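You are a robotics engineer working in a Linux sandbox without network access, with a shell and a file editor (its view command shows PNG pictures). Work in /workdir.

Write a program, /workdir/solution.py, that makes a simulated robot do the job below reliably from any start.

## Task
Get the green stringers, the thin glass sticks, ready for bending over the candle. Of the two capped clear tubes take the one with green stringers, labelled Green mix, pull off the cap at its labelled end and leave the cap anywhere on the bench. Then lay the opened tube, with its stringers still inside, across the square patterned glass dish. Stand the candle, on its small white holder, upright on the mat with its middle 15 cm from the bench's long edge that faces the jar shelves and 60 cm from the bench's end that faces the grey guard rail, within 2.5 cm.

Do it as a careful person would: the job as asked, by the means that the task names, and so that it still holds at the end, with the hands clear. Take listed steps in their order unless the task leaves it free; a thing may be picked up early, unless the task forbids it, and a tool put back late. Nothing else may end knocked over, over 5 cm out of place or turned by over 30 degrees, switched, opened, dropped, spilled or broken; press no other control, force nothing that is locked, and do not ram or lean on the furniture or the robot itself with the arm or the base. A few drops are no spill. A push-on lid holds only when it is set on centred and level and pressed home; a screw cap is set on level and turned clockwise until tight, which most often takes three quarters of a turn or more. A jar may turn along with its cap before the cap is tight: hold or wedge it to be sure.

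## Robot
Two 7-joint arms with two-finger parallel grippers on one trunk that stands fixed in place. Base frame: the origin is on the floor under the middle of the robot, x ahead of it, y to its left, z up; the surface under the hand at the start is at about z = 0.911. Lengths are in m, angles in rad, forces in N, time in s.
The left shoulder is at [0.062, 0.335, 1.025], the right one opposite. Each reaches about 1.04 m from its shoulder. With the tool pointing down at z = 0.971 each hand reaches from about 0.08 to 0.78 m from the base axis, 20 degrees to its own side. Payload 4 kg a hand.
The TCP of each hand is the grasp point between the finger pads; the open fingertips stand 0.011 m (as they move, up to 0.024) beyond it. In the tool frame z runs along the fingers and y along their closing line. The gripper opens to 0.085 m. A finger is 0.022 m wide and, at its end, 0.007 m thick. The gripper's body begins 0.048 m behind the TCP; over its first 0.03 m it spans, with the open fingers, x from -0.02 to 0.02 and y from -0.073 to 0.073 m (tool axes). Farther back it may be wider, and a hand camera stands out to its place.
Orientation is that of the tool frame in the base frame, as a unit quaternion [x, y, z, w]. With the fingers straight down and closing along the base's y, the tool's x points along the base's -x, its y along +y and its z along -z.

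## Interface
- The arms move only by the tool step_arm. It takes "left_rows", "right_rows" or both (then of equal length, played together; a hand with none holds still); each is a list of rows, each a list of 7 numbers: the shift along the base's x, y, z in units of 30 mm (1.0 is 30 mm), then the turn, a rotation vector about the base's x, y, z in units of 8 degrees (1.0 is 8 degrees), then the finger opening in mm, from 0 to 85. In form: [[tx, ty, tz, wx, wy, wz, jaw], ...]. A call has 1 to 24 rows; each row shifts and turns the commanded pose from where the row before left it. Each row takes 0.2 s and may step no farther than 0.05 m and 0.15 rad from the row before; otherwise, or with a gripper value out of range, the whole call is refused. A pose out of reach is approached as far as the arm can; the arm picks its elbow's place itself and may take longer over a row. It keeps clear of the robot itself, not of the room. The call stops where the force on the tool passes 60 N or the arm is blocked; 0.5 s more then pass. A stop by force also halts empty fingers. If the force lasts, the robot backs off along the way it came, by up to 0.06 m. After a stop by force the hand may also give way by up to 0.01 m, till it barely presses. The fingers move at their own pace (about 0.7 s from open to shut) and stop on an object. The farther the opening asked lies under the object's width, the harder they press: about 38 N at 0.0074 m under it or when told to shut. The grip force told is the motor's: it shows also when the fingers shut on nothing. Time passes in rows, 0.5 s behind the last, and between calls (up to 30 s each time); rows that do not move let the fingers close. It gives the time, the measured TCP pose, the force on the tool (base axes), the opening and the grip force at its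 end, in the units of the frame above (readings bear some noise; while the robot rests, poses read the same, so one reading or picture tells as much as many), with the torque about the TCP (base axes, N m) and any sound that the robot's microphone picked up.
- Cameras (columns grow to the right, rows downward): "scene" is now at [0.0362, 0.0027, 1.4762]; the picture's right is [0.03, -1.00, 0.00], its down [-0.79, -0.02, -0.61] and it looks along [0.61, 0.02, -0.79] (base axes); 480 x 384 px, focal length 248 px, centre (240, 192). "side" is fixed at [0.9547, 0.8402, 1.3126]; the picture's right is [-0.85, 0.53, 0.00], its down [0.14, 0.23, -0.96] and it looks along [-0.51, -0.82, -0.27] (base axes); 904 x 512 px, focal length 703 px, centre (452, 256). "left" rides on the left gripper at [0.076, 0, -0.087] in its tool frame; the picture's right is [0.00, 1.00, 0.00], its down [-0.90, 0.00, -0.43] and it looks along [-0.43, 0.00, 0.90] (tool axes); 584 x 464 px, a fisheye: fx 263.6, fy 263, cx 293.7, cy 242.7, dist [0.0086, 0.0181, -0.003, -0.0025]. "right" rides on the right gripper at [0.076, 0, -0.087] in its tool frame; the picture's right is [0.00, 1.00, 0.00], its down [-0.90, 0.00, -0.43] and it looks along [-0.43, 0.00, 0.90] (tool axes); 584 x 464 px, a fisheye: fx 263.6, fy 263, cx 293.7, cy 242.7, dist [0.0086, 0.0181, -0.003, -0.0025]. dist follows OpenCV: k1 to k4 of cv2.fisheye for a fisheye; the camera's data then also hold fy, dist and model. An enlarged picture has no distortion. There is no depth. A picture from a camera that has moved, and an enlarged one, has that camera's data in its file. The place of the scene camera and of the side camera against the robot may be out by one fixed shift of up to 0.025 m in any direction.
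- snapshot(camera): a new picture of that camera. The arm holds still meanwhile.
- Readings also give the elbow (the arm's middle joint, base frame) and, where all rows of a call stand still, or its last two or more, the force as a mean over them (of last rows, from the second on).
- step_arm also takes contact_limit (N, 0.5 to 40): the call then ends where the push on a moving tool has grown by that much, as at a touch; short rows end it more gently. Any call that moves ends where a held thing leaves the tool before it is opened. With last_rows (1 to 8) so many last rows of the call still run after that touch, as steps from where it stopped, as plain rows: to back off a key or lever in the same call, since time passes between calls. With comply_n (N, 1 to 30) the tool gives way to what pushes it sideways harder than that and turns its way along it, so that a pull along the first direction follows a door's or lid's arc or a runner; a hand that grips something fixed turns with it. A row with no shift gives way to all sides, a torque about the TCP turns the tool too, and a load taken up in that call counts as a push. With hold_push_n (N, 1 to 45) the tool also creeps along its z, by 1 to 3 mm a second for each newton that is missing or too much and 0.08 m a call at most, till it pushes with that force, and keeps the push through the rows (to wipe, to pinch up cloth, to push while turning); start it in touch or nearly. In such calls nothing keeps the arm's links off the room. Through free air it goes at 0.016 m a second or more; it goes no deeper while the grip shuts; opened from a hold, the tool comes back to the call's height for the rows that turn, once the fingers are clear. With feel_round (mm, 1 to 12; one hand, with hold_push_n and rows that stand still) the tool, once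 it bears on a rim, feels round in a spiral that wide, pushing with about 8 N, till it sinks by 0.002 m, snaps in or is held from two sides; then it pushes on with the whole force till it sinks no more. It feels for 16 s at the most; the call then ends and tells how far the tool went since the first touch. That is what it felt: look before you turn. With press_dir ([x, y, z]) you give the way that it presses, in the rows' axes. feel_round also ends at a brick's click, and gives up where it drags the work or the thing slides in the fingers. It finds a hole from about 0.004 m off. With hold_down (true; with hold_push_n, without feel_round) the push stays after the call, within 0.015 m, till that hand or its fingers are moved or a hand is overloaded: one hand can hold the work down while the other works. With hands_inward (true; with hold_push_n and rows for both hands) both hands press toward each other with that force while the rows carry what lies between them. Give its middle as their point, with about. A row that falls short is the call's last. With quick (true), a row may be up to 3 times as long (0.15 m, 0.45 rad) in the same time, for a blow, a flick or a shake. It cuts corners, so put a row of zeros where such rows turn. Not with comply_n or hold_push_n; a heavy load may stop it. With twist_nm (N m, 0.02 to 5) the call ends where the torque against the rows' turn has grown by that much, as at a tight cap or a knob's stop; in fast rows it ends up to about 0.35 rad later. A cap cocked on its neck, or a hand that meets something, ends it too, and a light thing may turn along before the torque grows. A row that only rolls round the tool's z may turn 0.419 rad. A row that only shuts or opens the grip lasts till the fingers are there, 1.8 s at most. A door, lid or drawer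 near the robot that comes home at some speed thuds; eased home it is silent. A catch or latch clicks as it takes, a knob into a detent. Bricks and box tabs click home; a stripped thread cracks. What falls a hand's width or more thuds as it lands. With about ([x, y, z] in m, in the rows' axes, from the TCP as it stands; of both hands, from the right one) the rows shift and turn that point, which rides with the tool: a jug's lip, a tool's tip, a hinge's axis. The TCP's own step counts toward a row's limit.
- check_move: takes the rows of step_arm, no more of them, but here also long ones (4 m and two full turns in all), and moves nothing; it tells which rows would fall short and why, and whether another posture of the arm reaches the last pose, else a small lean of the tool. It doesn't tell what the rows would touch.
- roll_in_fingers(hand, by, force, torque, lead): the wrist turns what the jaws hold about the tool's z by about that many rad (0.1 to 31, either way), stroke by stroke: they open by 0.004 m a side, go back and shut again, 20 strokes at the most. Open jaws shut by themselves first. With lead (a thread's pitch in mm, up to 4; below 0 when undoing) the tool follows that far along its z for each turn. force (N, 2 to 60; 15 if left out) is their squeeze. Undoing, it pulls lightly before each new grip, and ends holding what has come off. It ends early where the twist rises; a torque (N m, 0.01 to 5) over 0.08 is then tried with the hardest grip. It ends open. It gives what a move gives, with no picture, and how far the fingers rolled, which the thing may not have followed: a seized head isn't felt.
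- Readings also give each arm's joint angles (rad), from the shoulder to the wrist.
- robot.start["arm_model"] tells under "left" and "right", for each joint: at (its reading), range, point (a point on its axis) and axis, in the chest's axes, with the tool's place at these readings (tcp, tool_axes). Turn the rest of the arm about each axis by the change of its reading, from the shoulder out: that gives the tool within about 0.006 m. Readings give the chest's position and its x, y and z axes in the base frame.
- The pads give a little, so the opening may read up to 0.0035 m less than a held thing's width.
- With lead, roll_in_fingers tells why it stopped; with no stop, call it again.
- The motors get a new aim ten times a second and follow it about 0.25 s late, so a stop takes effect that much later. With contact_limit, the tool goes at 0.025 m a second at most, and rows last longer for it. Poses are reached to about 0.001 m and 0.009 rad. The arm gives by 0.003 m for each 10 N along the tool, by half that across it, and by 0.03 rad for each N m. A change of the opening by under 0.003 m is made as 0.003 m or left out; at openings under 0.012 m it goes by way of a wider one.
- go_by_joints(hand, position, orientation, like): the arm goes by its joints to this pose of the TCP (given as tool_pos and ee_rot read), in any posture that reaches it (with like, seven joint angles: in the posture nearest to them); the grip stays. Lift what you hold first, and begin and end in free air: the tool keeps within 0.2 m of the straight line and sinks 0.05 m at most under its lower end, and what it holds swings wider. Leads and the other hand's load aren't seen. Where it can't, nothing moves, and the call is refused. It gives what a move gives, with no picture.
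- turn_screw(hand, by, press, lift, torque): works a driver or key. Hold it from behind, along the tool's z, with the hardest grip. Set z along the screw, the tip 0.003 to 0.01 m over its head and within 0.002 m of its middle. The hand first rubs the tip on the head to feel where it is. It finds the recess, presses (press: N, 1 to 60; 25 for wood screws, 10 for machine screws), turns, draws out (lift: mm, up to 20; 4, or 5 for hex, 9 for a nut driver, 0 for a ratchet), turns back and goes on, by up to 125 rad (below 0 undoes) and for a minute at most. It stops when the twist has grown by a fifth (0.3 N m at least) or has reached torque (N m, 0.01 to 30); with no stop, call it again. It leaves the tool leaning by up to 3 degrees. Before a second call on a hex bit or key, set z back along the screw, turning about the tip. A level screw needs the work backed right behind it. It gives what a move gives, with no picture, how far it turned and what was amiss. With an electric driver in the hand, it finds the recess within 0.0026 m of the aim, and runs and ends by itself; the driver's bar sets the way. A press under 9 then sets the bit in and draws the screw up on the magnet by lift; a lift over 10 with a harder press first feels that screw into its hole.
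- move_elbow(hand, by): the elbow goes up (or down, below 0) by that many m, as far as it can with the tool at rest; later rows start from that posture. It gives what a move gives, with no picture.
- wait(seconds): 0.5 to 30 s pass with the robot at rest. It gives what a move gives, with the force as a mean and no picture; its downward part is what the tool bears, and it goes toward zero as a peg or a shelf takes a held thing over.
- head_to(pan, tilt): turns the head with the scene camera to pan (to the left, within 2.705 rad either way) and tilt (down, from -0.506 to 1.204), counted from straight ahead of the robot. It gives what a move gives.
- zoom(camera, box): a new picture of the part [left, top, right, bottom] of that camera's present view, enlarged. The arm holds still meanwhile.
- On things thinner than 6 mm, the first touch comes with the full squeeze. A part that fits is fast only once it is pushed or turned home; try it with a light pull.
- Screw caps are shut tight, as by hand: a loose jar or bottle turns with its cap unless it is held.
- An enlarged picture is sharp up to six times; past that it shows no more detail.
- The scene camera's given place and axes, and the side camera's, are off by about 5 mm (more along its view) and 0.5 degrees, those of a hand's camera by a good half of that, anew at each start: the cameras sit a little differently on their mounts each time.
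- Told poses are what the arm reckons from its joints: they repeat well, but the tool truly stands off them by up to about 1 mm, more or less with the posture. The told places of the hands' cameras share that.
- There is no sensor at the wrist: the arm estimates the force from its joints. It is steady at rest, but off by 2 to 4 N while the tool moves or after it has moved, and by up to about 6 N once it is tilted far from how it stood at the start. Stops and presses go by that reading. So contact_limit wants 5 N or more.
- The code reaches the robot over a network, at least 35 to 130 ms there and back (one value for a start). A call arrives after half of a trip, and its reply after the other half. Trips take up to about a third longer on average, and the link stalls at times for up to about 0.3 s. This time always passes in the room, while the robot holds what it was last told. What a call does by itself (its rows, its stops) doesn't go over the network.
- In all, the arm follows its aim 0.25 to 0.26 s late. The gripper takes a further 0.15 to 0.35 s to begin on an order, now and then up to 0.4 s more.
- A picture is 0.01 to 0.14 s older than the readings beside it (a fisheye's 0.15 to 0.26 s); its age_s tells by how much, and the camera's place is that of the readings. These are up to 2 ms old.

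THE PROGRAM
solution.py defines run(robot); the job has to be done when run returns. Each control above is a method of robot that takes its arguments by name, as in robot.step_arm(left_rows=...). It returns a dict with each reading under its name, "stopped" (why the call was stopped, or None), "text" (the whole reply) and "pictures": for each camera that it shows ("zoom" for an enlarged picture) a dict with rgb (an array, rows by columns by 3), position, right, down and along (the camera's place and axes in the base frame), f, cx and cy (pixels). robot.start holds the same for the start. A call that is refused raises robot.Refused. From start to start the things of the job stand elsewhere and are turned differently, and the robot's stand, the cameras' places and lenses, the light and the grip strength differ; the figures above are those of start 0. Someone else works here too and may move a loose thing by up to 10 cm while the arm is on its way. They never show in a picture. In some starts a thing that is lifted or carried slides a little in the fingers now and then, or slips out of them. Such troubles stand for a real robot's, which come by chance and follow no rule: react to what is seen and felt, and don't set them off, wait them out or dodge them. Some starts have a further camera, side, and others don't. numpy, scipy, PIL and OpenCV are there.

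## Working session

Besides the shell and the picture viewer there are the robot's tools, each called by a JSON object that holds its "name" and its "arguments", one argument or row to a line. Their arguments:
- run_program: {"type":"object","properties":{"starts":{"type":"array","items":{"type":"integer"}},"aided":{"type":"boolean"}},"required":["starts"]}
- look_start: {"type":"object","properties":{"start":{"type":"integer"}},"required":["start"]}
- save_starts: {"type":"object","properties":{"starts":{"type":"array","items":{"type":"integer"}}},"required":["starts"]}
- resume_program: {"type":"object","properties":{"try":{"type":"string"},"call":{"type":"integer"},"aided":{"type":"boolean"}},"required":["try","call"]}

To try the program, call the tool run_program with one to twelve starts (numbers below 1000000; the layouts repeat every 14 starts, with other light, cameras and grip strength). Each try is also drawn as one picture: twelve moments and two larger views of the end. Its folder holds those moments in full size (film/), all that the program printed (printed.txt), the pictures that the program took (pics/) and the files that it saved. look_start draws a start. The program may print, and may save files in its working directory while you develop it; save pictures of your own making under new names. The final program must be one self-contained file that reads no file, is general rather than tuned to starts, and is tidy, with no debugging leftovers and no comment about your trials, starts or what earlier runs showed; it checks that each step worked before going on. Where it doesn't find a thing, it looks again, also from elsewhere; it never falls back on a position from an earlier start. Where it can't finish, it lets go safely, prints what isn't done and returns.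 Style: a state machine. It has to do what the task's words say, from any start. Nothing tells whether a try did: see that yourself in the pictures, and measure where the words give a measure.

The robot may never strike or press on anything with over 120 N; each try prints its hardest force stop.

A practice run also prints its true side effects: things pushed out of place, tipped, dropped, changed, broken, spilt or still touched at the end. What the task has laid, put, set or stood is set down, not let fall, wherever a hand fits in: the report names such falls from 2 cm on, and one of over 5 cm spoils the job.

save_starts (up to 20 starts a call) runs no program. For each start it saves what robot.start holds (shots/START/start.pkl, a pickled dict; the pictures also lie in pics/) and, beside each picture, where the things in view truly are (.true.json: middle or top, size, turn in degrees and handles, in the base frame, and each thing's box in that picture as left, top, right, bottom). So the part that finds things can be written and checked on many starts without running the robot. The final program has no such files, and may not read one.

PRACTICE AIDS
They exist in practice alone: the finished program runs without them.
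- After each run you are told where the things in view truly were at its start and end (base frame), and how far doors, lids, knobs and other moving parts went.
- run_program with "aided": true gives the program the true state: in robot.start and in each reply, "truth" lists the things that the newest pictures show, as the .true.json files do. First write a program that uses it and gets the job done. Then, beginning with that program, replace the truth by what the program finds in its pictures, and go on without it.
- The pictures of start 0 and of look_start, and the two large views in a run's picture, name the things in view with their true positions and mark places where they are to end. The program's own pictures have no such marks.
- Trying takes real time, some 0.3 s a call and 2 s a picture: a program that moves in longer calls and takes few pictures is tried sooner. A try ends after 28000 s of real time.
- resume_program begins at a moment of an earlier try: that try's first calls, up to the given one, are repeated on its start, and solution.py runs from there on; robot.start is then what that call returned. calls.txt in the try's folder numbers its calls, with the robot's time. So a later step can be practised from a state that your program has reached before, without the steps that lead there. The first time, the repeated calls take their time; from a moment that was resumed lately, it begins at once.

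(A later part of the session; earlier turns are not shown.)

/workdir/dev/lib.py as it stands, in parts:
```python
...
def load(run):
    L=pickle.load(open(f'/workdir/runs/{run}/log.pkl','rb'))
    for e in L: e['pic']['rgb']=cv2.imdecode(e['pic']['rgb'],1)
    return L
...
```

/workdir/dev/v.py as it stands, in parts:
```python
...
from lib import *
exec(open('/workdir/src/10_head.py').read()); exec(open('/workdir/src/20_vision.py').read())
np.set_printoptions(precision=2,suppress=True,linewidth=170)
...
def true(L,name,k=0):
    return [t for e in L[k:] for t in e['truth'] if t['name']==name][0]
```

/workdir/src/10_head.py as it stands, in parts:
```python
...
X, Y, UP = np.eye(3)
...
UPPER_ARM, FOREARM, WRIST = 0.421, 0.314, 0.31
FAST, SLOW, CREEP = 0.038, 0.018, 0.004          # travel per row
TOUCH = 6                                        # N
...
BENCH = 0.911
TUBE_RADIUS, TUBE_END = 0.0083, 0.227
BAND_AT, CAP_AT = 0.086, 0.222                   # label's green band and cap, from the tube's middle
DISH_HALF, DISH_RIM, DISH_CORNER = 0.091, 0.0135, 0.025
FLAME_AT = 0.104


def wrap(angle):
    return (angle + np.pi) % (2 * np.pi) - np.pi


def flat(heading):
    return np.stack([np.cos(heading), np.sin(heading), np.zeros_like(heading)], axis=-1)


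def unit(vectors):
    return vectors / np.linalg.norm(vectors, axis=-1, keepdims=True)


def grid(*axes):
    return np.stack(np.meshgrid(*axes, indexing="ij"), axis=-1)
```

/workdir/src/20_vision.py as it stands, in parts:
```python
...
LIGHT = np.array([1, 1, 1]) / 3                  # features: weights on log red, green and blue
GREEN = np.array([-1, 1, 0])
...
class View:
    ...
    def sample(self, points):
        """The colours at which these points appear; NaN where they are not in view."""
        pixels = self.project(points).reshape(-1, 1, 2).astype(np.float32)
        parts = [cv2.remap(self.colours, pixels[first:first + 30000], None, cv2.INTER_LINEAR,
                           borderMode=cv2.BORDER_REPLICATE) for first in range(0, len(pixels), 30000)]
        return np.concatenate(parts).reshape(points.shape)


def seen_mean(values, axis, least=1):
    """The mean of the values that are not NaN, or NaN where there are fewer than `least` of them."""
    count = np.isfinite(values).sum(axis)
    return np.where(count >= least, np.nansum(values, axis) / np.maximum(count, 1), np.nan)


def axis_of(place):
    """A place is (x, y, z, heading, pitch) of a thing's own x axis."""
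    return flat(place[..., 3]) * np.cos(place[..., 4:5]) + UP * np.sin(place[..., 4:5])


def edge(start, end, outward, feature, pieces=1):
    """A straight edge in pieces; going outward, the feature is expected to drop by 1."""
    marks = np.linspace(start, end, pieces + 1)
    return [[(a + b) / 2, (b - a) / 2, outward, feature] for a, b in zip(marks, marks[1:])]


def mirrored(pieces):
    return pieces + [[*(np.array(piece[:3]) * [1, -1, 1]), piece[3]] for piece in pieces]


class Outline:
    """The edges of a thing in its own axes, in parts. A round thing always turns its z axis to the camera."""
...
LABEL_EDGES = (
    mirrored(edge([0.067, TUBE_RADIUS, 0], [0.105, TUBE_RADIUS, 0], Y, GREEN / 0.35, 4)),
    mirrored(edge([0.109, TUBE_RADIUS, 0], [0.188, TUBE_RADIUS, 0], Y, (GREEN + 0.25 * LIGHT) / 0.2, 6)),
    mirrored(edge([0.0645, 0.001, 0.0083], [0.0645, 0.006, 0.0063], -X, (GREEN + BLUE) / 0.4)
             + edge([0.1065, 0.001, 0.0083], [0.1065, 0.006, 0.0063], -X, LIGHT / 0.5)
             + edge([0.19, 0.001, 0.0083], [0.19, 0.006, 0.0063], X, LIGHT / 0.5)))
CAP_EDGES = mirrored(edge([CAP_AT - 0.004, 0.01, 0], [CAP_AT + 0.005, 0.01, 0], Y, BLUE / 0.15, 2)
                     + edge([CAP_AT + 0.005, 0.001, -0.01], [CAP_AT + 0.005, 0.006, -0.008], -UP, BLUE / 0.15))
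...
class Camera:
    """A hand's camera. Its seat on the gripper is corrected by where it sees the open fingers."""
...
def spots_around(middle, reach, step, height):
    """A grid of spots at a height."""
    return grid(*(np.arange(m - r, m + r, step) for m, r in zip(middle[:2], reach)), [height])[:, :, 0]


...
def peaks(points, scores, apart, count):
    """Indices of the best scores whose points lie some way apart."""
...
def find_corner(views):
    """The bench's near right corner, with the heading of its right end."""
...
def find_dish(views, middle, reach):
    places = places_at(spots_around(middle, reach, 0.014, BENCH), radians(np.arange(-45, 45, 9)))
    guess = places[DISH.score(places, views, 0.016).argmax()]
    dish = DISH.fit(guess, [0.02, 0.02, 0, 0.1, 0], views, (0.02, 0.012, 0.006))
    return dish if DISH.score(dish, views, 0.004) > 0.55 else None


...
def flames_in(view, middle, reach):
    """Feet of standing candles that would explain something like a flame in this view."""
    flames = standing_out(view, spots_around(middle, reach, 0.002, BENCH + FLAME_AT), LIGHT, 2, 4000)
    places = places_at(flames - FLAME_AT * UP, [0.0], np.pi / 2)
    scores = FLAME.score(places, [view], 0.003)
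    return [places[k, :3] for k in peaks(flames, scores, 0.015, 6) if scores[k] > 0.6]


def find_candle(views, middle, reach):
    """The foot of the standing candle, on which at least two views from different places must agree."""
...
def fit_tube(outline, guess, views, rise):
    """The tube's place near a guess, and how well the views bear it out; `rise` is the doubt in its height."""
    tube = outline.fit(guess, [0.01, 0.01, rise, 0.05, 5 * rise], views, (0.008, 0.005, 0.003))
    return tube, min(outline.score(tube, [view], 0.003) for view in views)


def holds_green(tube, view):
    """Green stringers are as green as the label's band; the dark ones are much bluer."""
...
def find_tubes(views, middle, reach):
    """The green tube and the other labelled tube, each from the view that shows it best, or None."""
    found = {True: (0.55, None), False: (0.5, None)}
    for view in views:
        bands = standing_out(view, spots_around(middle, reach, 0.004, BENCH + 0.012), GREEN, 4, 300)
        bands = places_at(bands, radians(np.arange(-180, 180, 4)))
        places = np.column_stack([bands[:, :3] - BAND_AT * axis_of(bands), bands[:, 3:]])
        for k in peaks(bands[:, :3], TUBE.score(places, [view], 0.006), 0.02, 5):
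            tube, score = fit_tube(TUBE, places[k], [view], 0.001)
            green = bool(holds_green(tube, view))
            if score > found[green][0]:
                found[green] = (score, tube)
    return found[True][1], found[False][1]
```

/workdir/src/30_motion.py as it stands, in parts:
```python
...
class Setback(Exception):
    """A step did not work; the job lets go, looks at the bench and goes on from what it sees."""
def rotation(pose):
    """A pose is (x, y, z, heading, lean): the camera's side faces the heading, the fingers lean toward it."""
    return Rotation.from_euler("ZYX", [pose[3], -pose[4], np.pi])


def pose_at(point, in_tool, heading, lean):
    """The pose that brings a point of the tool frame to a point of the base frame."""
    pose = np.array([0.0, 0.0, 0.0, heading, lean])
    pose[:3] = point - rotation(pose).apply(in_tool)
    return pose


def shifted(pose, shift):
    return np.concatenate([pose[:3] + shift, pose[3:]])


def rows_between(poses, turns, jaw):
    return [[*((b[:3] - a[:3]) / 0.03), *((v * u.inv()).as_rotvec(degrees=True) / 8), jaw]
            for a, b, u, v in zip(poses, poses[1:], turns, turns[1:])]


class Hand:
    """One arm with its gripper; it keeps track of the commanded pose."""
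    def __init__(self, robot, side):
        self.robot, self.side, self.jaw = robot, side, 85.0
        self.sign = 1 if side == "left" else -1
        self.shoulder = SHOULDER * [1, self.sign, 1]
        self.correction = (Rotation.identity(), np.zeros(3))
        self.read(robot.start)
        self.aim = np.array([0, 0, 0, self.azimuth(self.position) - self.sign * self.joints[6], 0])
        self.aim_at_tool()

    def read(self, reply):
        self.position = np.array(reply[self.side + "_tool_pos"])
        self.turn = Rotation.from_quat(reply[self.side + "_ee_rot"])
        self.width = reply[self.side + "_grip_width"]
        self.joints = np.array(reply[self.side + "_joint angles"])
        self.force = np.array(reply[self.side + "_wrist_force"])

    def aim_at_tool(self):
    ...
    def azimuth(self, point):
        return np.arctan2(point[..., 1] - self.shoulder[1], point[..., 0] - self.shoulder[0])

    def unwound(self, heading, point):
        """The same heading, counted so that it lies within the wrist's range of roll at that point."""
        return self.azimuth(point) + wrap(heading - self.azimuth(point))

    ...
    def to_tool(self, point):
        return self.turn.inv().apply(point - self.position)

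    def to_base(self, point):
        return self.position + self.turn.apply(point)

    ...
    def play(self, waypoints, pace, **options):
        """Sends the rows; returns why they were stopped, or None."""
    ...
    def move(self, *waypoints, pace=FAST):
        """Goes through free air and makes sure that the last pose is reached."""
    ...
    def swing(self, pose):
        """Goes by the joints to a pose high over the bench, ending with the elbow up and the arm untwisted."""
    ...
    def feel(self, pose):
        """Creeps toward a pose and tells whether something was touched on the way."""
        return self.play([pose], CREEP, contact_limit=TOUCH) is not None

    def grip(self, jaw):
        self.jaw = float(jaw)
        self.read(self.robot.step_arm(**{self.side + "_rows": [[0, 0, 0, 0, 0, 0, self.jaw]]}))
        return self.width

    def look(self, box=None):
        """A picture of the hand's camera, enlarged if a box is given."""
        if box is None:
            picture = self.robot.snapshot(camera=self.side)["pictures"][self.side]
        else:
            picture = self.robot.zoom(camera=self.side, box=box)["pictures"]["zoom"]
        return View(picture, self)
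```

```bash
cd /workdir && python3 - <<'E'
s=open('src/20_vision.py').read()
a=s.index('CAP_EDGES = '); b=s.index('FLAME = ')
s=s[:a]+'''LABEL = Outline(*LABEL_EDGES, is_round=True)
TUBE = Outline(*LABEL_EDGES, mirrored(edge([-0.1, 0.0058, 0], [0.06, 0.0058, 0], Y, GREEN / 0.15, 6)), is_round=True)
'''+s[b:]
s=s.replace("peaks(flames, scores, 0.015, 6)","peaks(flames, scores, 0.015, 10)")
s=s.replace("fit_tube(TUBE, places[k], [view], 0.001)","fit_tube(TUBE, places[k], [view], 0.004)")
s+='''

def find_bare_spot(views, wish, allowed):
    """An allowed spot near the wish where the bench looks plain."""
    spots = spots_around(wish, [0.16, 0.16], 0.004, BENCH)
    unrest = [ndimage.morphological_gradient(ndimage.uniform_filter(
        np.nan_to_num(view.sample(spots), nan=99), (3, 3, 1)), (15, 15, 1)).max(-1) for view in views]
    hidden = [ndimage.maximum_filter(np.isnan(view.sample(spots)[..., 0]), 17) for view in views]
    unrest = np.nan_to_num(seen_mean(np.where(hidden, np.nan, unrest), 0), nan=0.5)
    cost = unrest + 2 * np.linalg.norm(spots - wish, axis=-1) + 9 * ~allowed(spots)
    return spots.reshape(-1, 3)[cost.argmin()]
'''
open('src/20_vision.py','w').write(s)

s=open('src/30_motion.py').read()
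s=s.replace('''        self.correction = (Rotation.identity(), np.zeros(3))
        self.read(robot.start)
''','''        self.read(robot.start)
        self.camera = Camera(robot.start["pictures"][side], self.position, self.turn)
''')
s=s.replace('''        self.force = np.array(reply[self.side + "_wrist_force"])
''','')
a=s.index('    def look(')
s=s[:a]+'''    def holds(self):
        return self.jaw == 0 and self.width > 0.008

    def reaches(self, *waypoints):
        poses = np.array([self.aim, *waypoints])
        rows = rows_between(poses, [rotation(pose) for pose in poses], self.jaw)
        return "every row is in reach" in self.robot.check_move(**{self.side + "_rows": np.array(rows).tolist()})

    def look(self):
        self.read(self.robot.wait(seconds=0.5))
        picture = self.robot.snapshot(camera=self.side)["pictures"][self.side]
        return self.camera.view(picture, self.position, self.turn, self.width)

    def back_off(self):
        """Draws the empty fingers straight back, then rises over everything on the bench."""
        back = shifted(self.aim, -0.07 * self.aim_turn.apply(UP))
        if self.aim[2] < HIGH - 0.02:
            self.play([back, shifted(back, max(HIGH - back[2], 0) * UP)], SLOW)


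def distance_to_line(point, middles, axes, back, ahead):
    """How far, seen from above, a point is from lines that run from `back` to `ahead` along their axes."""
    off = (point - middles) * [1, 1, 0]
    along = np.clip((off * axes).sum(-1), back, ahead)
    return np.linalg.norm(off - along[..., None] * axes, axis=-1)


class Routes:
    """The cheapest ways for the level tube from a start, over a grid of states (x, y, heading).

    `room` gives for states how far they are from the nearest hazard; ways with little room cost more.
    """

    STEP = np.array([0.02, 0.02, radians(10)])
    STATES = grid(np.arange(0.2, 0.75, STEP[0]), np.arange(-0.5, 0.62, STEP[1]), np.arange(-3.84, 2.8, STEP[2]))

    def __init__(self, start, room):
        self.start, self.room = start, room
        spare = room(self.STATES)
        self.price = 1 + 8 * np.clip(1 - spare / 0.06, 0, None) ** 2 + 300 * (spare < 0)
        index = np.arange(spare.size).reshape(spare.shape)
        links = []
        for step in grid(*[[-1, 0, 1]] * 3).reshape(-1, 3)[:13]:
            here, there = (tuple(slice(max(k, 0), n + min(k, 0)) for k, n in zip(way, spare.shape))
                           for way in (step, -step))
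            length = np.linalg.norm(step * self.STEP * [1, 1, 0.15])
            links.append([length * (self.price[here] + self.price[there]) / 2, index[here], index[there]])
        costs, here, there = (np.concatenate([link[k].ravel() for link in links]) for k in range(3))
        self.costs, self.before = dijkstra(coo_matrix((costs, (here, there)), (spare.size,) * 2), directed=False,
                                           indices=self.nearest(start), return_predecessors=True)

    def nearest(self, state):
        cell = np.round((state - self.STATES[0, 0, 0]) / self.STEP).astype(int)
        return np.ravel_multi_index(cell, self.STATES.shape[:3], mode="clip")

    def to(self, end):
        """A smooth way from the start to the end."""
        cells = [self.nearest(end)]
        while self.before[cells[-1]] >= 0:
            cells.append(self.before[cells[-1]])
        way = np.array([self.start, *self.STATES.reshape(-1, 3)[cells[-2:0:-1]], end])
        for _ in range(4):
            way[1:-1] = (way[:-2] + way[1:-1] + way[2:]) / 3
        if self.room(way).min() < min(self.room(self.start), 0) - 0.015:
            raise Setback("the tube has no safe way")
        return way[1:]
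'''
open('src/30_motion.py','w').write(s)

s=open('src/10_head.py').read()
s=s.replace("0.038, 0.018, 0.004          #","0.038, 0.018, 0.0025         #")
s=s.replace('''FLAME_AT = 0.104
''','''FLAME_AT = 0.104

# The job.
GOAL_FROM_EDGE, GOAL_FROM_END = 0.15, 0.60
HIGH = BENCH + 0.21                              # a hand at this height is well over the flame
CARRY = BENCH + 0.05                             # height of the carried tube
CAP_GRIP, CAP_LEAN = np.array([0.001, 0, 0.0185]), radians(60)
CANDLE_GRIP, CANDLE_LEAN, CANDLE_HELD_AT = np.array([0, 0, 0.012]), radians(65), 0.039
MOST_SETBACKS, MOST_STEPS = 8, 45

# Where the hands look from: x, y, z, heading and lean in degrees. Each round ends where the hand then waits.
LOOKOUTS = {
    "left": ([(0.42, 0.25, 1.17, 0, -5), (0.50, 0.48, 1.14, -90, 30)],
             [(0.55, 0.30, 1.18, 0, 15), (0.46, 0.12, 1.22, -45, 10), (0.42, 0.50, 1.14, -70, 30)]),
    "right": ([(0.40, -0.33, 1.17, 0, -5), (0.53, -0.33, 1.17, 0, 15), (0.50, -0.53, 1.12, 85, 30)],
              [(0.52, -0.18, 1.20, 80, 30), (0.59, -0.36, 1.11, 100, 30), (0.44, -0.55, 1.13, 75, 30)]),
}
''')
open('src/10_head.py','w').write(s)
E
cat > src/40_job.py <<'E'


# ---------------------------------------------------------------- the job

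WORK_MIDDLE, WORK_REACH = np.array([0.52, 0.0]), np.array([0.32, 0.62])
NEARBY = np.array([0.14, 0.14])


def tube_grip(lean):
    """Where the tube's axis lies in the tool frame, so that the fingertips just clear what it lies on."""
    return np.array([0, 0, 0.024 - (0.009 - 0.011 * np.sin(lean)) / np.cos(lean)])


class Job:
    """A state machine: each state is a method that checks its own outcome and returns the next state."""

    def __init__(self, robot):
        self.robot = robot
        self.left, self.right = Hand(robot, "left"), Hand(robot, "right")
        self.corner = self.dish = self.candle = self.tube = self.other_tube = None
        self.bench_views = []
        self.hold = None                         # the held tube's middle and axis in the left tool frame
        self.cap_pulled = self.opened = self.laid = self.stood = False

    def run(self):
        state, setbacks = self.survey, 0
        for _ in range(MOST_STEPS):
            try:
                state = state()
            except (Setback, self.robot.Refused) as trouble:
                print(f"{state.__name__}: {trouble}")
                state, setbacks = self.recover, setbacks + 1
            if state is None or setbacks > MOST_SETBACKS:
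                break
        self.finish()

    # ------------------------------------------------------------ states

    def survey(self):
        """Looks over the bench with the free hands, and picks the first step that is still open."""
        needed = ["corner", "dish", "candle"] + ([] if self.left.holds() else ["tube"])
        views = []
        for turn in range(2):
            for hand in (self.right, self.left):
                if not hand.holds():
                    views += self.look_round(hand, turn)
            if self.corner is None:
                self.corner, self.bench_views = find_corner(views), views
            self.dish = find_dish(views, WORK_MIDDLE, WORK_REACH)
            self.candle = find_candle(views, WORK_MIDDLE, WORK_REACH)
            if not self.left.holds():
                self.tube, self.other_tube = find_tubes(views, WORK_MIDDLE, WORK_REACH)
            missing = [name for name in needed if getattr(self, name) is None]
            if not missing:
                break
        else:
            raise Setback("not found: " + ", ".join(missing))
        if self.left.holds():
            return self.lay_tube if self.opened else self.present_tube
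        self.laid = self.opened and self.lies_on_dish(self.tube)
        self.stood = np.linalg.norm((self.candle - self.goal())[:2]) < 0.015
        return self.take_tube if not self.laid else self.take_candle if not self.stood else None

    def take_tube(self):
        hand = self.left
        hand.jaw = 40.0
        along, lean = self.choose_tube_grip()

        def over(tube, up, aside=0.0, back=0.0):
            point = tube[:3] + (along - back) * axis_of(tube) + aside * flat(tube[3] + np.pi / 2) + up * UP
            return pose_at(point, tube_grip(lean), hand.unwound(tube[3], tube), lean + tube[4])

        inward = np.sign((hand.shoulder - self.tube[:3]) @ flat(self.tube[3] + np.pi / 2))
        hand.move(over(self.tube, 0.18, 0.08 * inward, 0.08))
        views = [hand.look()]
        tube, self.other_tube = find_tubes(views, self.tube[:2] + BAND_AT * axis_of(self.tube)[:2], NEARBY)
        if tube is None or np.linalg.norm((tube - self.tube)[:2]) > 0.025 or self.candle_moved(views[0]):
            raise Setback("things no longer lie as they were seen")
        hand.move(over(tube, 0.1))
        views.append(hand.look())
        tube, score = fit_tube(TUBE, tube, views, 0.01)
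        if score < 0.5:
            raise Setback("the tube no longer lies as it was seen")
        if tube[2] < BENCH + 0.0135:
            tube[2], tube[4] = BENCH + 0.01, 0
        hand.jaw = 23.0
        hand.move(over(tube, 0.03))
        view = hand.look()
        tube, score = fit_tube(TUBE, tube, [view], 0)
        if score < 0.5 or not holds_green(tube, view):
            raise Setback("the green tube is not under the fingers")

        nudge = self.nudge_needed(tube, along)
        hand.move(over(tube, 0.02), pace=SLOW)
        if nudge:
            # Only the thin fingertips fit between the two tubes: they roll the green one clear first.
            hand.feel(over(tube, 0.01))
            tube = tube + [*(nudge * flat(tube[3] + np.pi / 2)), -nudge / TUBE_END, 0]
            hand.play([over(tube, 0.01)], CREEP)
        if hand.feel(over(tube, 0)):
            hand.play([shifted(hand.aim, 0.001 * UP)], CREEP)
        if not 0.013 < hand.grip(0) < 0.0185:
            hand.grip(26)
            raise Setback("the fingers did not close on the tube")
        axis = np.array([np.cos(lean), 0, np.sin(lean)])
        self.hold = tube_grip(lean) - along * axis, axis
        hand.move(self.holding(self.tube_state(), CARRY), pace=0.01)
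        return self.lay_tube if self.opened else self.present_tube

    def present_tube(self):
        """Brings the labelled end to where the right hand can work on it, well inside the bench."""
        def best_state(routes):
            states = routes.STATES
            axes = flat(states[..., 2])
            caps = states * [1, 1, 0] + CARRY * UP + CAP_AT * axes
            heading = states[..., 2] + np.pi
            suits = ((abs(states[..., 2] + radians(85)) < radians(20))
                     & (self.from_corner(caps) > [0.14, 0.23]).all(-1)
                     & (self.right.stretch(caps, heading, CAP_LEAN) > 0.42)
                     & (self.right.stretch(caps + 0.1 * axes, heading, CAP_LEAN) < 0.68)
                     & (distance_to_line(self.candle, caps, axes, 0, 0.3) > 0.16))
            cost = routes.costs + (0.1 * routes.price + 999 * ~suits).ravel()
            return states.reshape(-1, 3)[cost.argmin()]

        self.carry(best_state)
        return self.pull_cap

    def pull_cap(self):
        hand, tube = self.right, self.check_hold()

        def at_cap(out, aside=0.0, up=0.0):
            point = tube[:3] + (CAP_AT + out) * axis_of(tube) + aside * flat(tube[3] + np.pi / 2) + up * UP
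            return pose_at(point, CAP_GRIP, wrap(tube[3] + np.pi), CAP_LEAN - tube[4])

        hand.jaw, views = 40.0, []
        for pose in (at_cap(0.035, 0.06, 0.07), at_cap(0.03, 0, 0.01)):
            hand.move(pose)
            views.append(hand.look())
        tube, score = fit_tube(LABEL, tube, views, 0.004)
        if score < 0.45:
            raise Setback("the right hand does not see the label")
        hand.move(at_cap(0.02), at_cap(0), pace=0.008)
        width = hand.grip(0)
        if not 0.018 < width < 0.023:
            hand.grip(40)
            self.opened = self.cap_pulled and 0.013 < width < 0.018
            raise Setback("the tube's end is bare already" if self.opened else "the fingers missed the cap")
        self.cap_pulled, before = True, self.hold[0]
        hand.move(at_cap(0.02), pace=CREEP)
        hand.move(at_cap(0.045), pace=0.008)
        self.check_hold()
        if not hand.holds() or np.linalg.norm(self.hold[0] - before) > 0.025:
            raise Setback("the cap did not come away in the fingers")
        self.opened = True
        return self.put_cap

    def put_cap(self):
        """Sets the cap down on its flat end, so that it cannot roll."""
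        hand, tube = self.right, self.held_tube()
        end, heading = tube[:3] + TUBE_END * axis_of(tube), hand.aim[3]
        spot = find_bare_spot(
            self.bench_views, (end + 0.1 * axis_of(tube)) * [1, 1, 0] + BENCH * UP,
            lambda spots: ((spots - end) @ axis_of(tube) > 0.09) & (self.from_corner(spots) > 0.1).all(-1))

        def over_spot(up):
            return pose_at(spot + up * UP, CAP_GRIP, heading - radians(85), CAP_LEAN - np.pi / 2)

        hand.move(pose_at(spot + 0.045 * UP, CAP_GRIP, heading, CAP_LEAN),
                  pose_at(spot + 0.03 * UP, CAP_GRIP, heading, CAP_LEAN), over_spot(0.024), pace=SLOW)
        if not hand.feel(over_spot(0)):
            raise Setback("the cap did not meet the bench")
        hand.grip(32)
        hand.move(shifted(hand.aim, 0.09 * UP), self.lookouts(hand, 0)[-1])
        return self.lay_tube

    def lay_tube(self):
        hand = self.left
        self.carry(self.state_over_dish)
        dish = find_dish([hand.look()], self.dish, NEARBY)
        if dish is None:
            raise Setback("the dish is not under the tube")
        self.dish, state = dish, self.tube_state()
        target = np.array([*dish[:2], state[2] + wrap(4 * (dish[3] - state[2])) / 4])
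        if np.linalg.norm((target - state) * [1, 1, 0.15]) > 0.015:
            return self.lay_tube
        self.check_hold()
        rest = BENCH + DISH_RIM + TUBE_RADIUS
        hand.move(self.holding(target, rest + 0.012), pace=0.008)
        if not hand.feel(self.holding(target, rest - 0.007)):
            raise Setback("the tube did not meet the dish")
        hand.grip(26)
        hand.move(shifted(hand.aim, 0.03 * UP), pace=0.01)
        hand.move(shifted(hand.aim, 0.07 * UP))
        self.tube, score = fit_tube(TUBE, np.array([*target[:2], rest, target[2], 0]), [hand.look()], 0.002)
        if score < 0.45 or not self.lies_on_dish(self.tube):
            raise Setback("the tube does not lie where it was put")
        self.laid = True
        hand.move(shifted(hand.aim, (HIGH - hand.aim[2]) * UP))
        hand.swing(self.lookouts(hand, 0)[-1])
        return self.take_candle

    def take_candle(self):
        """Takes the candle low on its shaft from the side, so that the hand stays away from the flame."""
        hand = self.right
        hand.jaw = 50.0

        def beside(foot, back, up, aside=0.0):
            point = foot + (CANDLE_HELD_AT + up) * UP - back * flat(heading) + aside * flat(heading + np.pi / 2)
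            return pose_at(point, CANDLE_GRIP, heading, CANDLE_LEAN)

        for heading in radians([85, 100, 70, 115, 55, 40]):
            if hand.reaches(beside(self.candle, 0.2, 0.14, -0.05), beside(self.candle, 0, 0),
                            beside(self.goal(), 0, 0), beside(self.goal(), 0.14, 0.09)):
                break
        else:
            raise Setback("the candle is out of reach")
        views = []
        for pose in (beside(self.candle, 0.2, 0.14, -0.05), beside(self.candle, 0.14, 0.09)):
            hand.move(pose)
            views.append(hand.look())
        candle = find_candle(views, self.candle, NEARBY)
        if candle is None or np.linalg.norm(candle - self.candle) > 0.025:
            raise Setback("the candle no longer stands where it was seen")
        hand.move(beside(candle, 0.06, 0.01))
        self.candle = find_candle([views[1], hand.look()], candle, NEARBY / 5)
        if self.candle is None:
            raise Setback("the candle is not in front of the fingers")
        hand.move(beside(self.candle, 0.03, 0), beside(self.candle, 0, 0), pace=0.01)
        if not 0.014 < hand.grip(0) < 0.023:
            hand.grip(50)
            raise Setback("the fingers did not close on the candle")
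        return self.stand_candle

    def stand_candle(self):
        hand, goal = self.right, self.goal()
        way = np.linspace(self.candle, goal, 20)
        crossing = ((abs((way - self.dish[:3]) @ flat(self.dish[3] + np.array([0, np.pi / 2])).T)
                     < DISH_HALF + 0.022).all(1).any()
                    or any(distance_to_line(way, tube[:3], axis_of(tube), -TUBE_END, TUBE_END).min() < 0.035
                           for tube in (self.tube, self.other_tube) if tube is not None))
        lift = (0.04 if crossing else 0.012) * UP
        there = shifted(hand.aim, (goal - self.candle) * [1, 1, 0])
        hand.move(shifted(hand.aim, lift), pace=0.005)
        hand.move(shifted(there, lift), pace=0.01)
        if not hand.feel(shifted(there, -0.007 * UP)):
            raise Setback("the candle did not meet the mat")
        hand.grip(50)
        hand.move(shifted(hand.aim, -0.06 * flat(there[3]) + 0.01 * UP), pace=0.012)
        hand.back_off()
        return self.survey

    def recover(self):
        """Frees the hands, but for a tube that is still held, before the bench is looked over again."""
        self.let_go(self.right, set_down=self.opened)
        if not self.left.holds():
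            self.let_go(self.left, set_down=False)
        return self.survey

    def finish(self):
        for hand in (self.right, self.left):
            try:
                self.let_go(hand, set_down=self.opened or hand is self.left)
            except self.robot.Refused as trouble:
                print(f"the {hand.side} hand could not let go: {trouble}")
        steps = {"pulling off the cap": self.opened, "laying the tube across the dish": self.laid,
                 "standing the candle at its place": self.stood}
        undone = [step for step, done in steps.items() if not done]
        print("Not done: " + "; ".join(undone) + "." if undone else "The job is done.")

    # ------------------------------------------------------------ looking

    def lookouts(self, hand, turn):
        return [np.array([x, y, z, *radians(angles)]) for x, y, z, *angles in LOOKOUTS[hand.side][turn]]

    def look_round(self, hand, turn):
        """Views from those lookouts that the other hand leaves free."""
        other = self.left if hand is self.right else self.right
        hand.jaw, views = 85.0, []
        for pose in self.lookouts(hand, turn):
            if np.linalg.norm(pose[:3] - other.position) > 0.3:
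                (hand.move if views else hand.swing)(pose)
                views.append(hand.look())
        return views

    def candle_moved(self, view):
        """Whether a view has the candle's place in plain sight and shows no flame there."""
        around = self.candle + FLAME_AT * UP + 0.02 * grid(*[[-1, 0, 1]] * 3)
        light = view.sample(around) @ LIGHT
        in_sight = np.isfinite(light).all() and np.ptp(light) < 1
        return in_sight and not flames_in(view, self.candle, NEARBY / 10)

    def from_corner(self, points):
        """Distances from the bench's near edge and from its right end."""
        return (points - self.corner[:3]) @ flat(self.corner[3] + np.array([0, np.pi / 2])).T

    def goal(self):
        return self.corner[:3] + GOAL_FROM_EDGE * flat(self.corner[3]) + GOAL_FROM_END * flat(self.corner[3] + np.pi / 2)

    def lies_on_dish(self, tube):
        off = tube[:3] - self.dish[:3]
        return abs(off @ flat(tube[3])) < 0.04 and abs(off @ flat(tube[3] + np.pi / 2)) < 0.025

    # ------------------------------------------------------------ handling the tube

    def choose_tube_grip(self):
        """A place along the tube, near its middle but clear of the candle, and a lean that reaches it."""
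        hand, axis = self.left, axis_of(self.tube)
        for along in (0, -0.03, 0.03, -0.06, -0.09):
            point = self.tube[:3] + along * axis
            for lean in radians([20, 28, 35, 10, 0]):
                if (distance_to_line(self.candle, point, axis, -0.04, 0.08) > 0.085
                        and hand.stretch(point + 0.115 * UP, self.tube[3], lean) < 0.728
                        and hand.stretch(point, self.tube[3], lean) > 0.27):
                    return along, lean
        raise Setback("the tube cannot be reached safely")

    def nudge_needed(self, tube, along):
        """How far to its left the tube has to roll for a finger to fit in beside the other tube."""
        other, point = self.other_tube, tube[:3] + along * axis_of(tube)
        if other is None or abs(np.sin(other[3] - tube[3])) > 0.3 or tube[2] > BENCH + 0.02:
            return 0
        gap = distance_to_line(point, other[:3], flat(other[3]), -TUBE_END, TUBE_END)
        return max(0.038 - gap, 0) * np.sign((point - other[:3]) @ flat(other[3] + np.pi / 2)
                                             * np.cos(other[3] - tube[3]))

    def held_tube(self):
        middle, axis = self.left.to_base(self.hold[0]), self.left.turn.apply(self.hold[1])
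        heading = self.left.aim[3] + wrap(np.arctan2(axis[1], axis[0]) - self.left.aim[3])
        return np.array([*middle, heading, np.arcsin(axis[2])])

    def tube_state(self):
        return self.held_tube()[[0, 1, 3]]

    def holding(self, state, height):
        """The left hand's pose that holds the tube level at a state (x, y, heading)."""
        middle, axis = self.hold
        return pose_at(np.array([*state[:2], height]), middle, state[2], np.arctan2(axis[2], axis[0]))

    def check_hold(self):
        """Measures how the tube sits in the fingers now, for it may slide; returns its place."""
        hand, view = self.left, self.left.look()
        if not hand.holds():
            raise Setback("the tube has left the fingers")
        places = np.tile(self.held_tube(), (25, 11, 1))
        places[..., 4] += radians(np.linspace(-10, 10, 11))
        places[..., :3] += np.linspace(-0.048, 0.048, 25)[:, None, None] * axis_of(places)
        places = places.reshape(-1, 5)
        doubt = np.linalg.norm((places - self.held_tube()) * [1, 1, 1, 0, 0.2], axis=1)
        tube, score = fit_tube(TUBE, places[(TUBE.score(places, [view], 0.003) - 2 * doubt).argmax()], [view], 0.004)
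        if score > 0.45:
            self.hold = hand.to_tool(tube[:3]), hand.turn.inv().apply(axis_of(tube))
        return self.held_tube()

    def room(self, states):
        """How far the carried tube and the left hand are from the candle and from the limits of bench and arm."""
        hand, pose = self.left, self.holding(np.zeros(3), 0)
        middles, headings = states * [1, 1, 0] + CARRY * UP, states[..., 2]
        axes = flat(headings)
        tools = middles + pose[0] * axes + pose[2] * UP
        stretch = hand.stretch(tools, headings, pose[4])
        return np.min([distance_to_line(self.candle, middles, axes, -TUBE_END, TUBE_END) - 0.04,
                       distance_to_line(self.candle, tools, axes, -0.04, 0.08) - 0.085,
                       distance_to_line(hand.shoulder, middles, axes, -TUBE_END, TUBE_END) - 0.065,
                       middles[..., 0] - TUBE_END * abs(axes[..., 0]) - 0.07,
                       self.from_corner(middles)[..., 0] - 0.05,
                       2 * (0.725 - stretch), 2 * (stretch - 0.265),
                       0.15 * (radians(150) - abs(headings - hand.azimuth(tools)))], axis=0)

    def state_over_dish(self, routes):
        """Along the middle line of the dish that is easiest to get to and leaves the candle's place free."""
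        headings = wrap(self.dish[3]) + radians(np.arange(-270, 271, 90))
        states = np.column_stack([np.tile(self.dish[:2], (len(headings), 1)), headings])
        room = np.minimum(self.room(states), distance_to_line(
            self.goal(), self.dish[:3], flat(headings), -TUBE_END, TUBE_END) - 0.05)
        cost = [routes.costs[routes.nearest(state)] for state in states] + 40 * np.clip(0.04 - room, 0, None)
        if room.max() < 0:
            raise Setback("there is no room for the tube on the dish")
        return states[np.where(room < 0, np.inf, cost).argmin()]

    def carry(self, choose_end):
        """Carries the tube low over the bench and round the candle; after each leg both are looked at again."""
        for leg in range(10):
            self.check_hold()
            if self.right.position[2] > HIGH - 0.02 and self.candle_moved(self.right.look()):
                raise Setback("the candle no longer stands where it was seen")
            routes = Routes(self.tube_state(), self.room)
            way = routes.to(choose_end(routes))
            count = len(way) if len(way) < 14 else 9
            self.left.move(*(self.holding(state, CARRY) for state in way[:count]), pace=SLOW)
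            if count == len(way):
                return
        raise Setback("the tube does not get to the end of its way")

    def let_go(self, hand, set_down):
        """Opens a hand, after lowering what it carries onto the bench, and draws it back."""
        if hand.holds() and set_down:
            hand.feel(shifted(hand.aim, (BENCH - hand.aim[2]) * UP))
        if hand.holds():
            hand.grip(hand.width * 1000 + 12)
        hand.back_off()


def run(robot):
    Job(robot).run()
E
cat > dev/harness.py <<'E'


import pickle, time, traceback
LOG = []
STATE = [""]
_look = Hand.look
class _Spy:
    def __init__(self, robot): self.r, self.last = robot, None
    def __getattr__(self, name):
        f = getattr(self.r, name)
        if name != "snapshot": return f
        def g(**k): self.last = f(**k); return self.last
        return g
def _logged(self):
    view = _look(self); x = self.robot.last
    p = dict(x["pictures"][self.side]); p["rgb"] = cv2.imencode(".png", p["rgb"])[1]
    T = [t for t in x.get("truth") or [] if "section" not in t["name"]]
    LOG.append(dict(tag=STATE[0], side=self.side, pic=p, pos=self.position, quat=self.turn.as_quat(), width=self.width,
                    joints=self.joints, truth=T, seat=self.camera.seat, axes=self.camera.axes))
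    return view
Hand.look = _logged
TRACE = []
def _wrap(name):
    f = getattr(Job, name)
    def g(self):
        STATE[0] = name
        try: return f(self)
        finally:
            TRACE.append(dict(state=name, pics=len(LOG), joints=(self.left.joints, self.right.joints),
                              **{k: getattr(self, k) for k in ("corner", "dish", "candle", "tube", "other_tube", "hold")}))
    g.__name__ = name; setattr(Job, name, g)
for _n in "survey take_tube present_tube pull_cap put_cap lay_tube take_candle stand_candle recover".split(): _wrap(_n)
NOTES = []
def _note(owner, name, show):
    f = getattr(owner, name) if not isinstance(owner, dict) else owner[name]
    def g(*a, **k):
        r = f(*a, **k); NOTES.append((STATE[0], len(LOG), name, show(r, a))); return r
    owner.__setitem__(name, g) if isinstance(owner, dict) else setattr(owner, name, g)
_note(Hand, "feel", lambda r, a: (r, np.round(a[0].position - a[1][:3], 4).tolist()))
_note(Hand, "grip", lambda r, a: r)
_note(Job, "check_hold", lambda r, a: (np.round(a[0].hold[0] * 1000, 1).tolist(), round(float(np.degrees(np.arctan2(a[0].hold[1][2], a[0].hold[1][0]))), 1), np.round(r, 3).tolist()))
_note(Job, "nudge_needed", lambda r, a: float(r))
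_note(globals(), "find_bare_spot", lambda r, a: r.tolist())
def run(robot):
    try: Job(_Spy(robot)).run()
    except Exception: traceback.print_exc()
    finally:
        pickle.dump(LOG, open("log.pkl", "wb")); pickle.dump((TRACE, NOTES), open("trace.pkl", "wb"))
        print(" ".join(t["state"] for t in TRACE))
E
cat > build.sh <<'E'
#!/bin/sh
cd /workdir
cat src/10_head.py src/20_vision.py src/30_motion.py src/40_job.py > solution.py
[ "$1" = dev ] && cat dev/harness.py >> solution.py
python3 -m py_compile solution.py && wc -l solution.py
E
chmod +x build.sh; ./build.sh dev; python3 -m pyflakes solution.py 2>/dev/null | head
cat > dev/tp.py <<'E'
import pickle,time,types,sys,numpy as np
src=''.join(open(f'/workdir/src/{f}.py').read() for f in('10_head','20_vision','30_motion','40_job')); exec(src)
np.set_printoptions(precision=3,suppress=True,linewidth=170)
robot=types.SimpleNamespace(start=pickle.load(open('/workdir/shots/0/start.pkl','rb')))
j=Job(robot); lean=radians(20); j.hold=tube_grip(lean),np.array([np.cos(lean),0,np.sin(lean)])
for h in (j.left,j.right):
    for t in (0,1):
        print(h.side,[round(float(h.stretch(p[:3],p[3],p[4])),3) for p in j.lookouts(h,t)])
import json,glob
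for n in range(14):
    T=[t for f in glob.glob(f'/workdir/shots/{n}/pics/*.true.json') for t in (lambda d:d if isinstance(d,list) else d.get('things',d.get('truth')))(json.load(open(f)))]
    g=lambda nm:[t for t in T if t['name']==nm][0]
    mat=np.array(g('mesh mat')['top']); j.corner=np.array([*(mat[:2]-[0.27,0.59]),BENCH,0,0]); j.candle=mat+[-0.026,0.043,0]
    j.dish=np.array([*g('fused glass dish')['centre'][:2],BENCH,radians(g('fused glass dish')['yaw']),0]); j.tube=np.array([*(mat+[-0.042,-0.236,0.01]),radians(-21.4),0])
    ch=j.choose_tube_grip()
    ends=[]
    st=[j.tube[[0,1,3]]+[0.003,0.008,-0.04]]
    def carry(choose):
        t=time.time(); r=Routes(st[0],j.room); w=r.to(choose(r)); st[0]=w[-1]; ends.append(f'{w[-1]*[1,1,57.3]} n={len(w)} room {j.room(w).min():.3f} cand {distance_to_line(j.candle,w*[1,1,0],flat(w[:,2]),-TUBE_END,TUBE_END).min():.3f} {time.time()-t:.1f}s')
    j.carry=carry; j.present_tube(); carry(j.state_over_dish)
    print(n,ch[0],round(np.degrees(ch[1])),*ends)
E
python3 dev/tp.py
```

```text
1016 solution.py
left [0.602, 0.659]
left [0.613, 0.641, 0.584]
right [0.584, 0.591, 0.663]
right [0.62, 0.684, 0.626]
0 0 20 [  0.42   -0.14  -70.021] n=5 room 0.090 cand 0.164 0.1s [ 0.447  0.27  -1.   ] n=30 room 0.031 cand 0.071 0.1s
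1 0 20 [  0.42   -0.14  -70.021] n=5 room 0.090 cand 0.164 0.1s [ 0.477  0.306 11.001] n=31 room 0.031 cand 0.071 0.1s
2 0 20 [  0.38   -0.18  -70.021] n=5 room 0.093 cand 0.151 0.1s [ 0.424  0.181 13.001] n=32 room 0.044 cand 0.084 0.1s
3 0 20 [  0.42   -0.14  -70.021] n=5 room 0.077 cand 0.117 0.1s [   0.372    0.274 -107.008] n=21 room 0.049 cand 0.127 0.1s
4 0 20 [  0.42   -0.14  -70.021] n=5 room 0.090 cand 0.164 0.1s [0.423 0.284 0.   ] n=30 room 0.031 cand 0.071 0.1s
5 0 20 [  0.42   -0.14  -70.021] n=5 room 0.077 cand 0.117 0.1s [0.478 0.27  1.   ] n=31 room 0.034 cand 0.074 0.1s
6 0 20 [  0.42   -0.14  -70.021] n=5 room 0.077 cand 0.117 0.1s [0.437 0.309 1.   ] n=31 room 0.041 cand 0.081 0.1s
7 0 20 [  0.42   -0.08  -70.021] n=5 room 0.071 cand 0.113 0.1s [   0.443    0.38  -105.008] n=23 room 0.049 cand 0.107 0.1s
8 0 28 [  0.44   -0.18  -80.022] n=6 room 0.074 cand 0.114 0.1s [ 0.499  0.271 -8.001] n=30 room 0.042 cand 0.082 0.1s
9 0 20 [  0.38   -0.18  -70.021] n=5 room 0.093 cand 0.151 0.1s [   0.394    0.222 -129.01 ] n=20 room 0.049 cand 0.134 0.1s
10 0 20 [  0.42   -0.14  -70.021] n=5 room 0.090 cand 0.164 0.1s [   0.422    0.205 -136.01 ] n=17 room 0.050 cand 0.138 0.1s
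11 0 20 [  0.42   -0.14  -70.021] n=5 room 0.077 cand 0.117 0.1s [ 0.402  0.252 27.002] n=34 room 0.040 cand 0.080 0.1s
12 0 20 [  0.38   -0.18  -70.021] n=5 room 0.093 cand 0.151 0.1s [   0.377    0.258 -139.01 ] n=22 room 0.049 cand 0.134 0.1s
13 0 20 [  0.42   -0.14  -70.021] n=5 room 0.077 cand 0.117 0.1s [   0.36     0.266 -108.008] n=20 room 0.049 cand 0.127 0.1s
```

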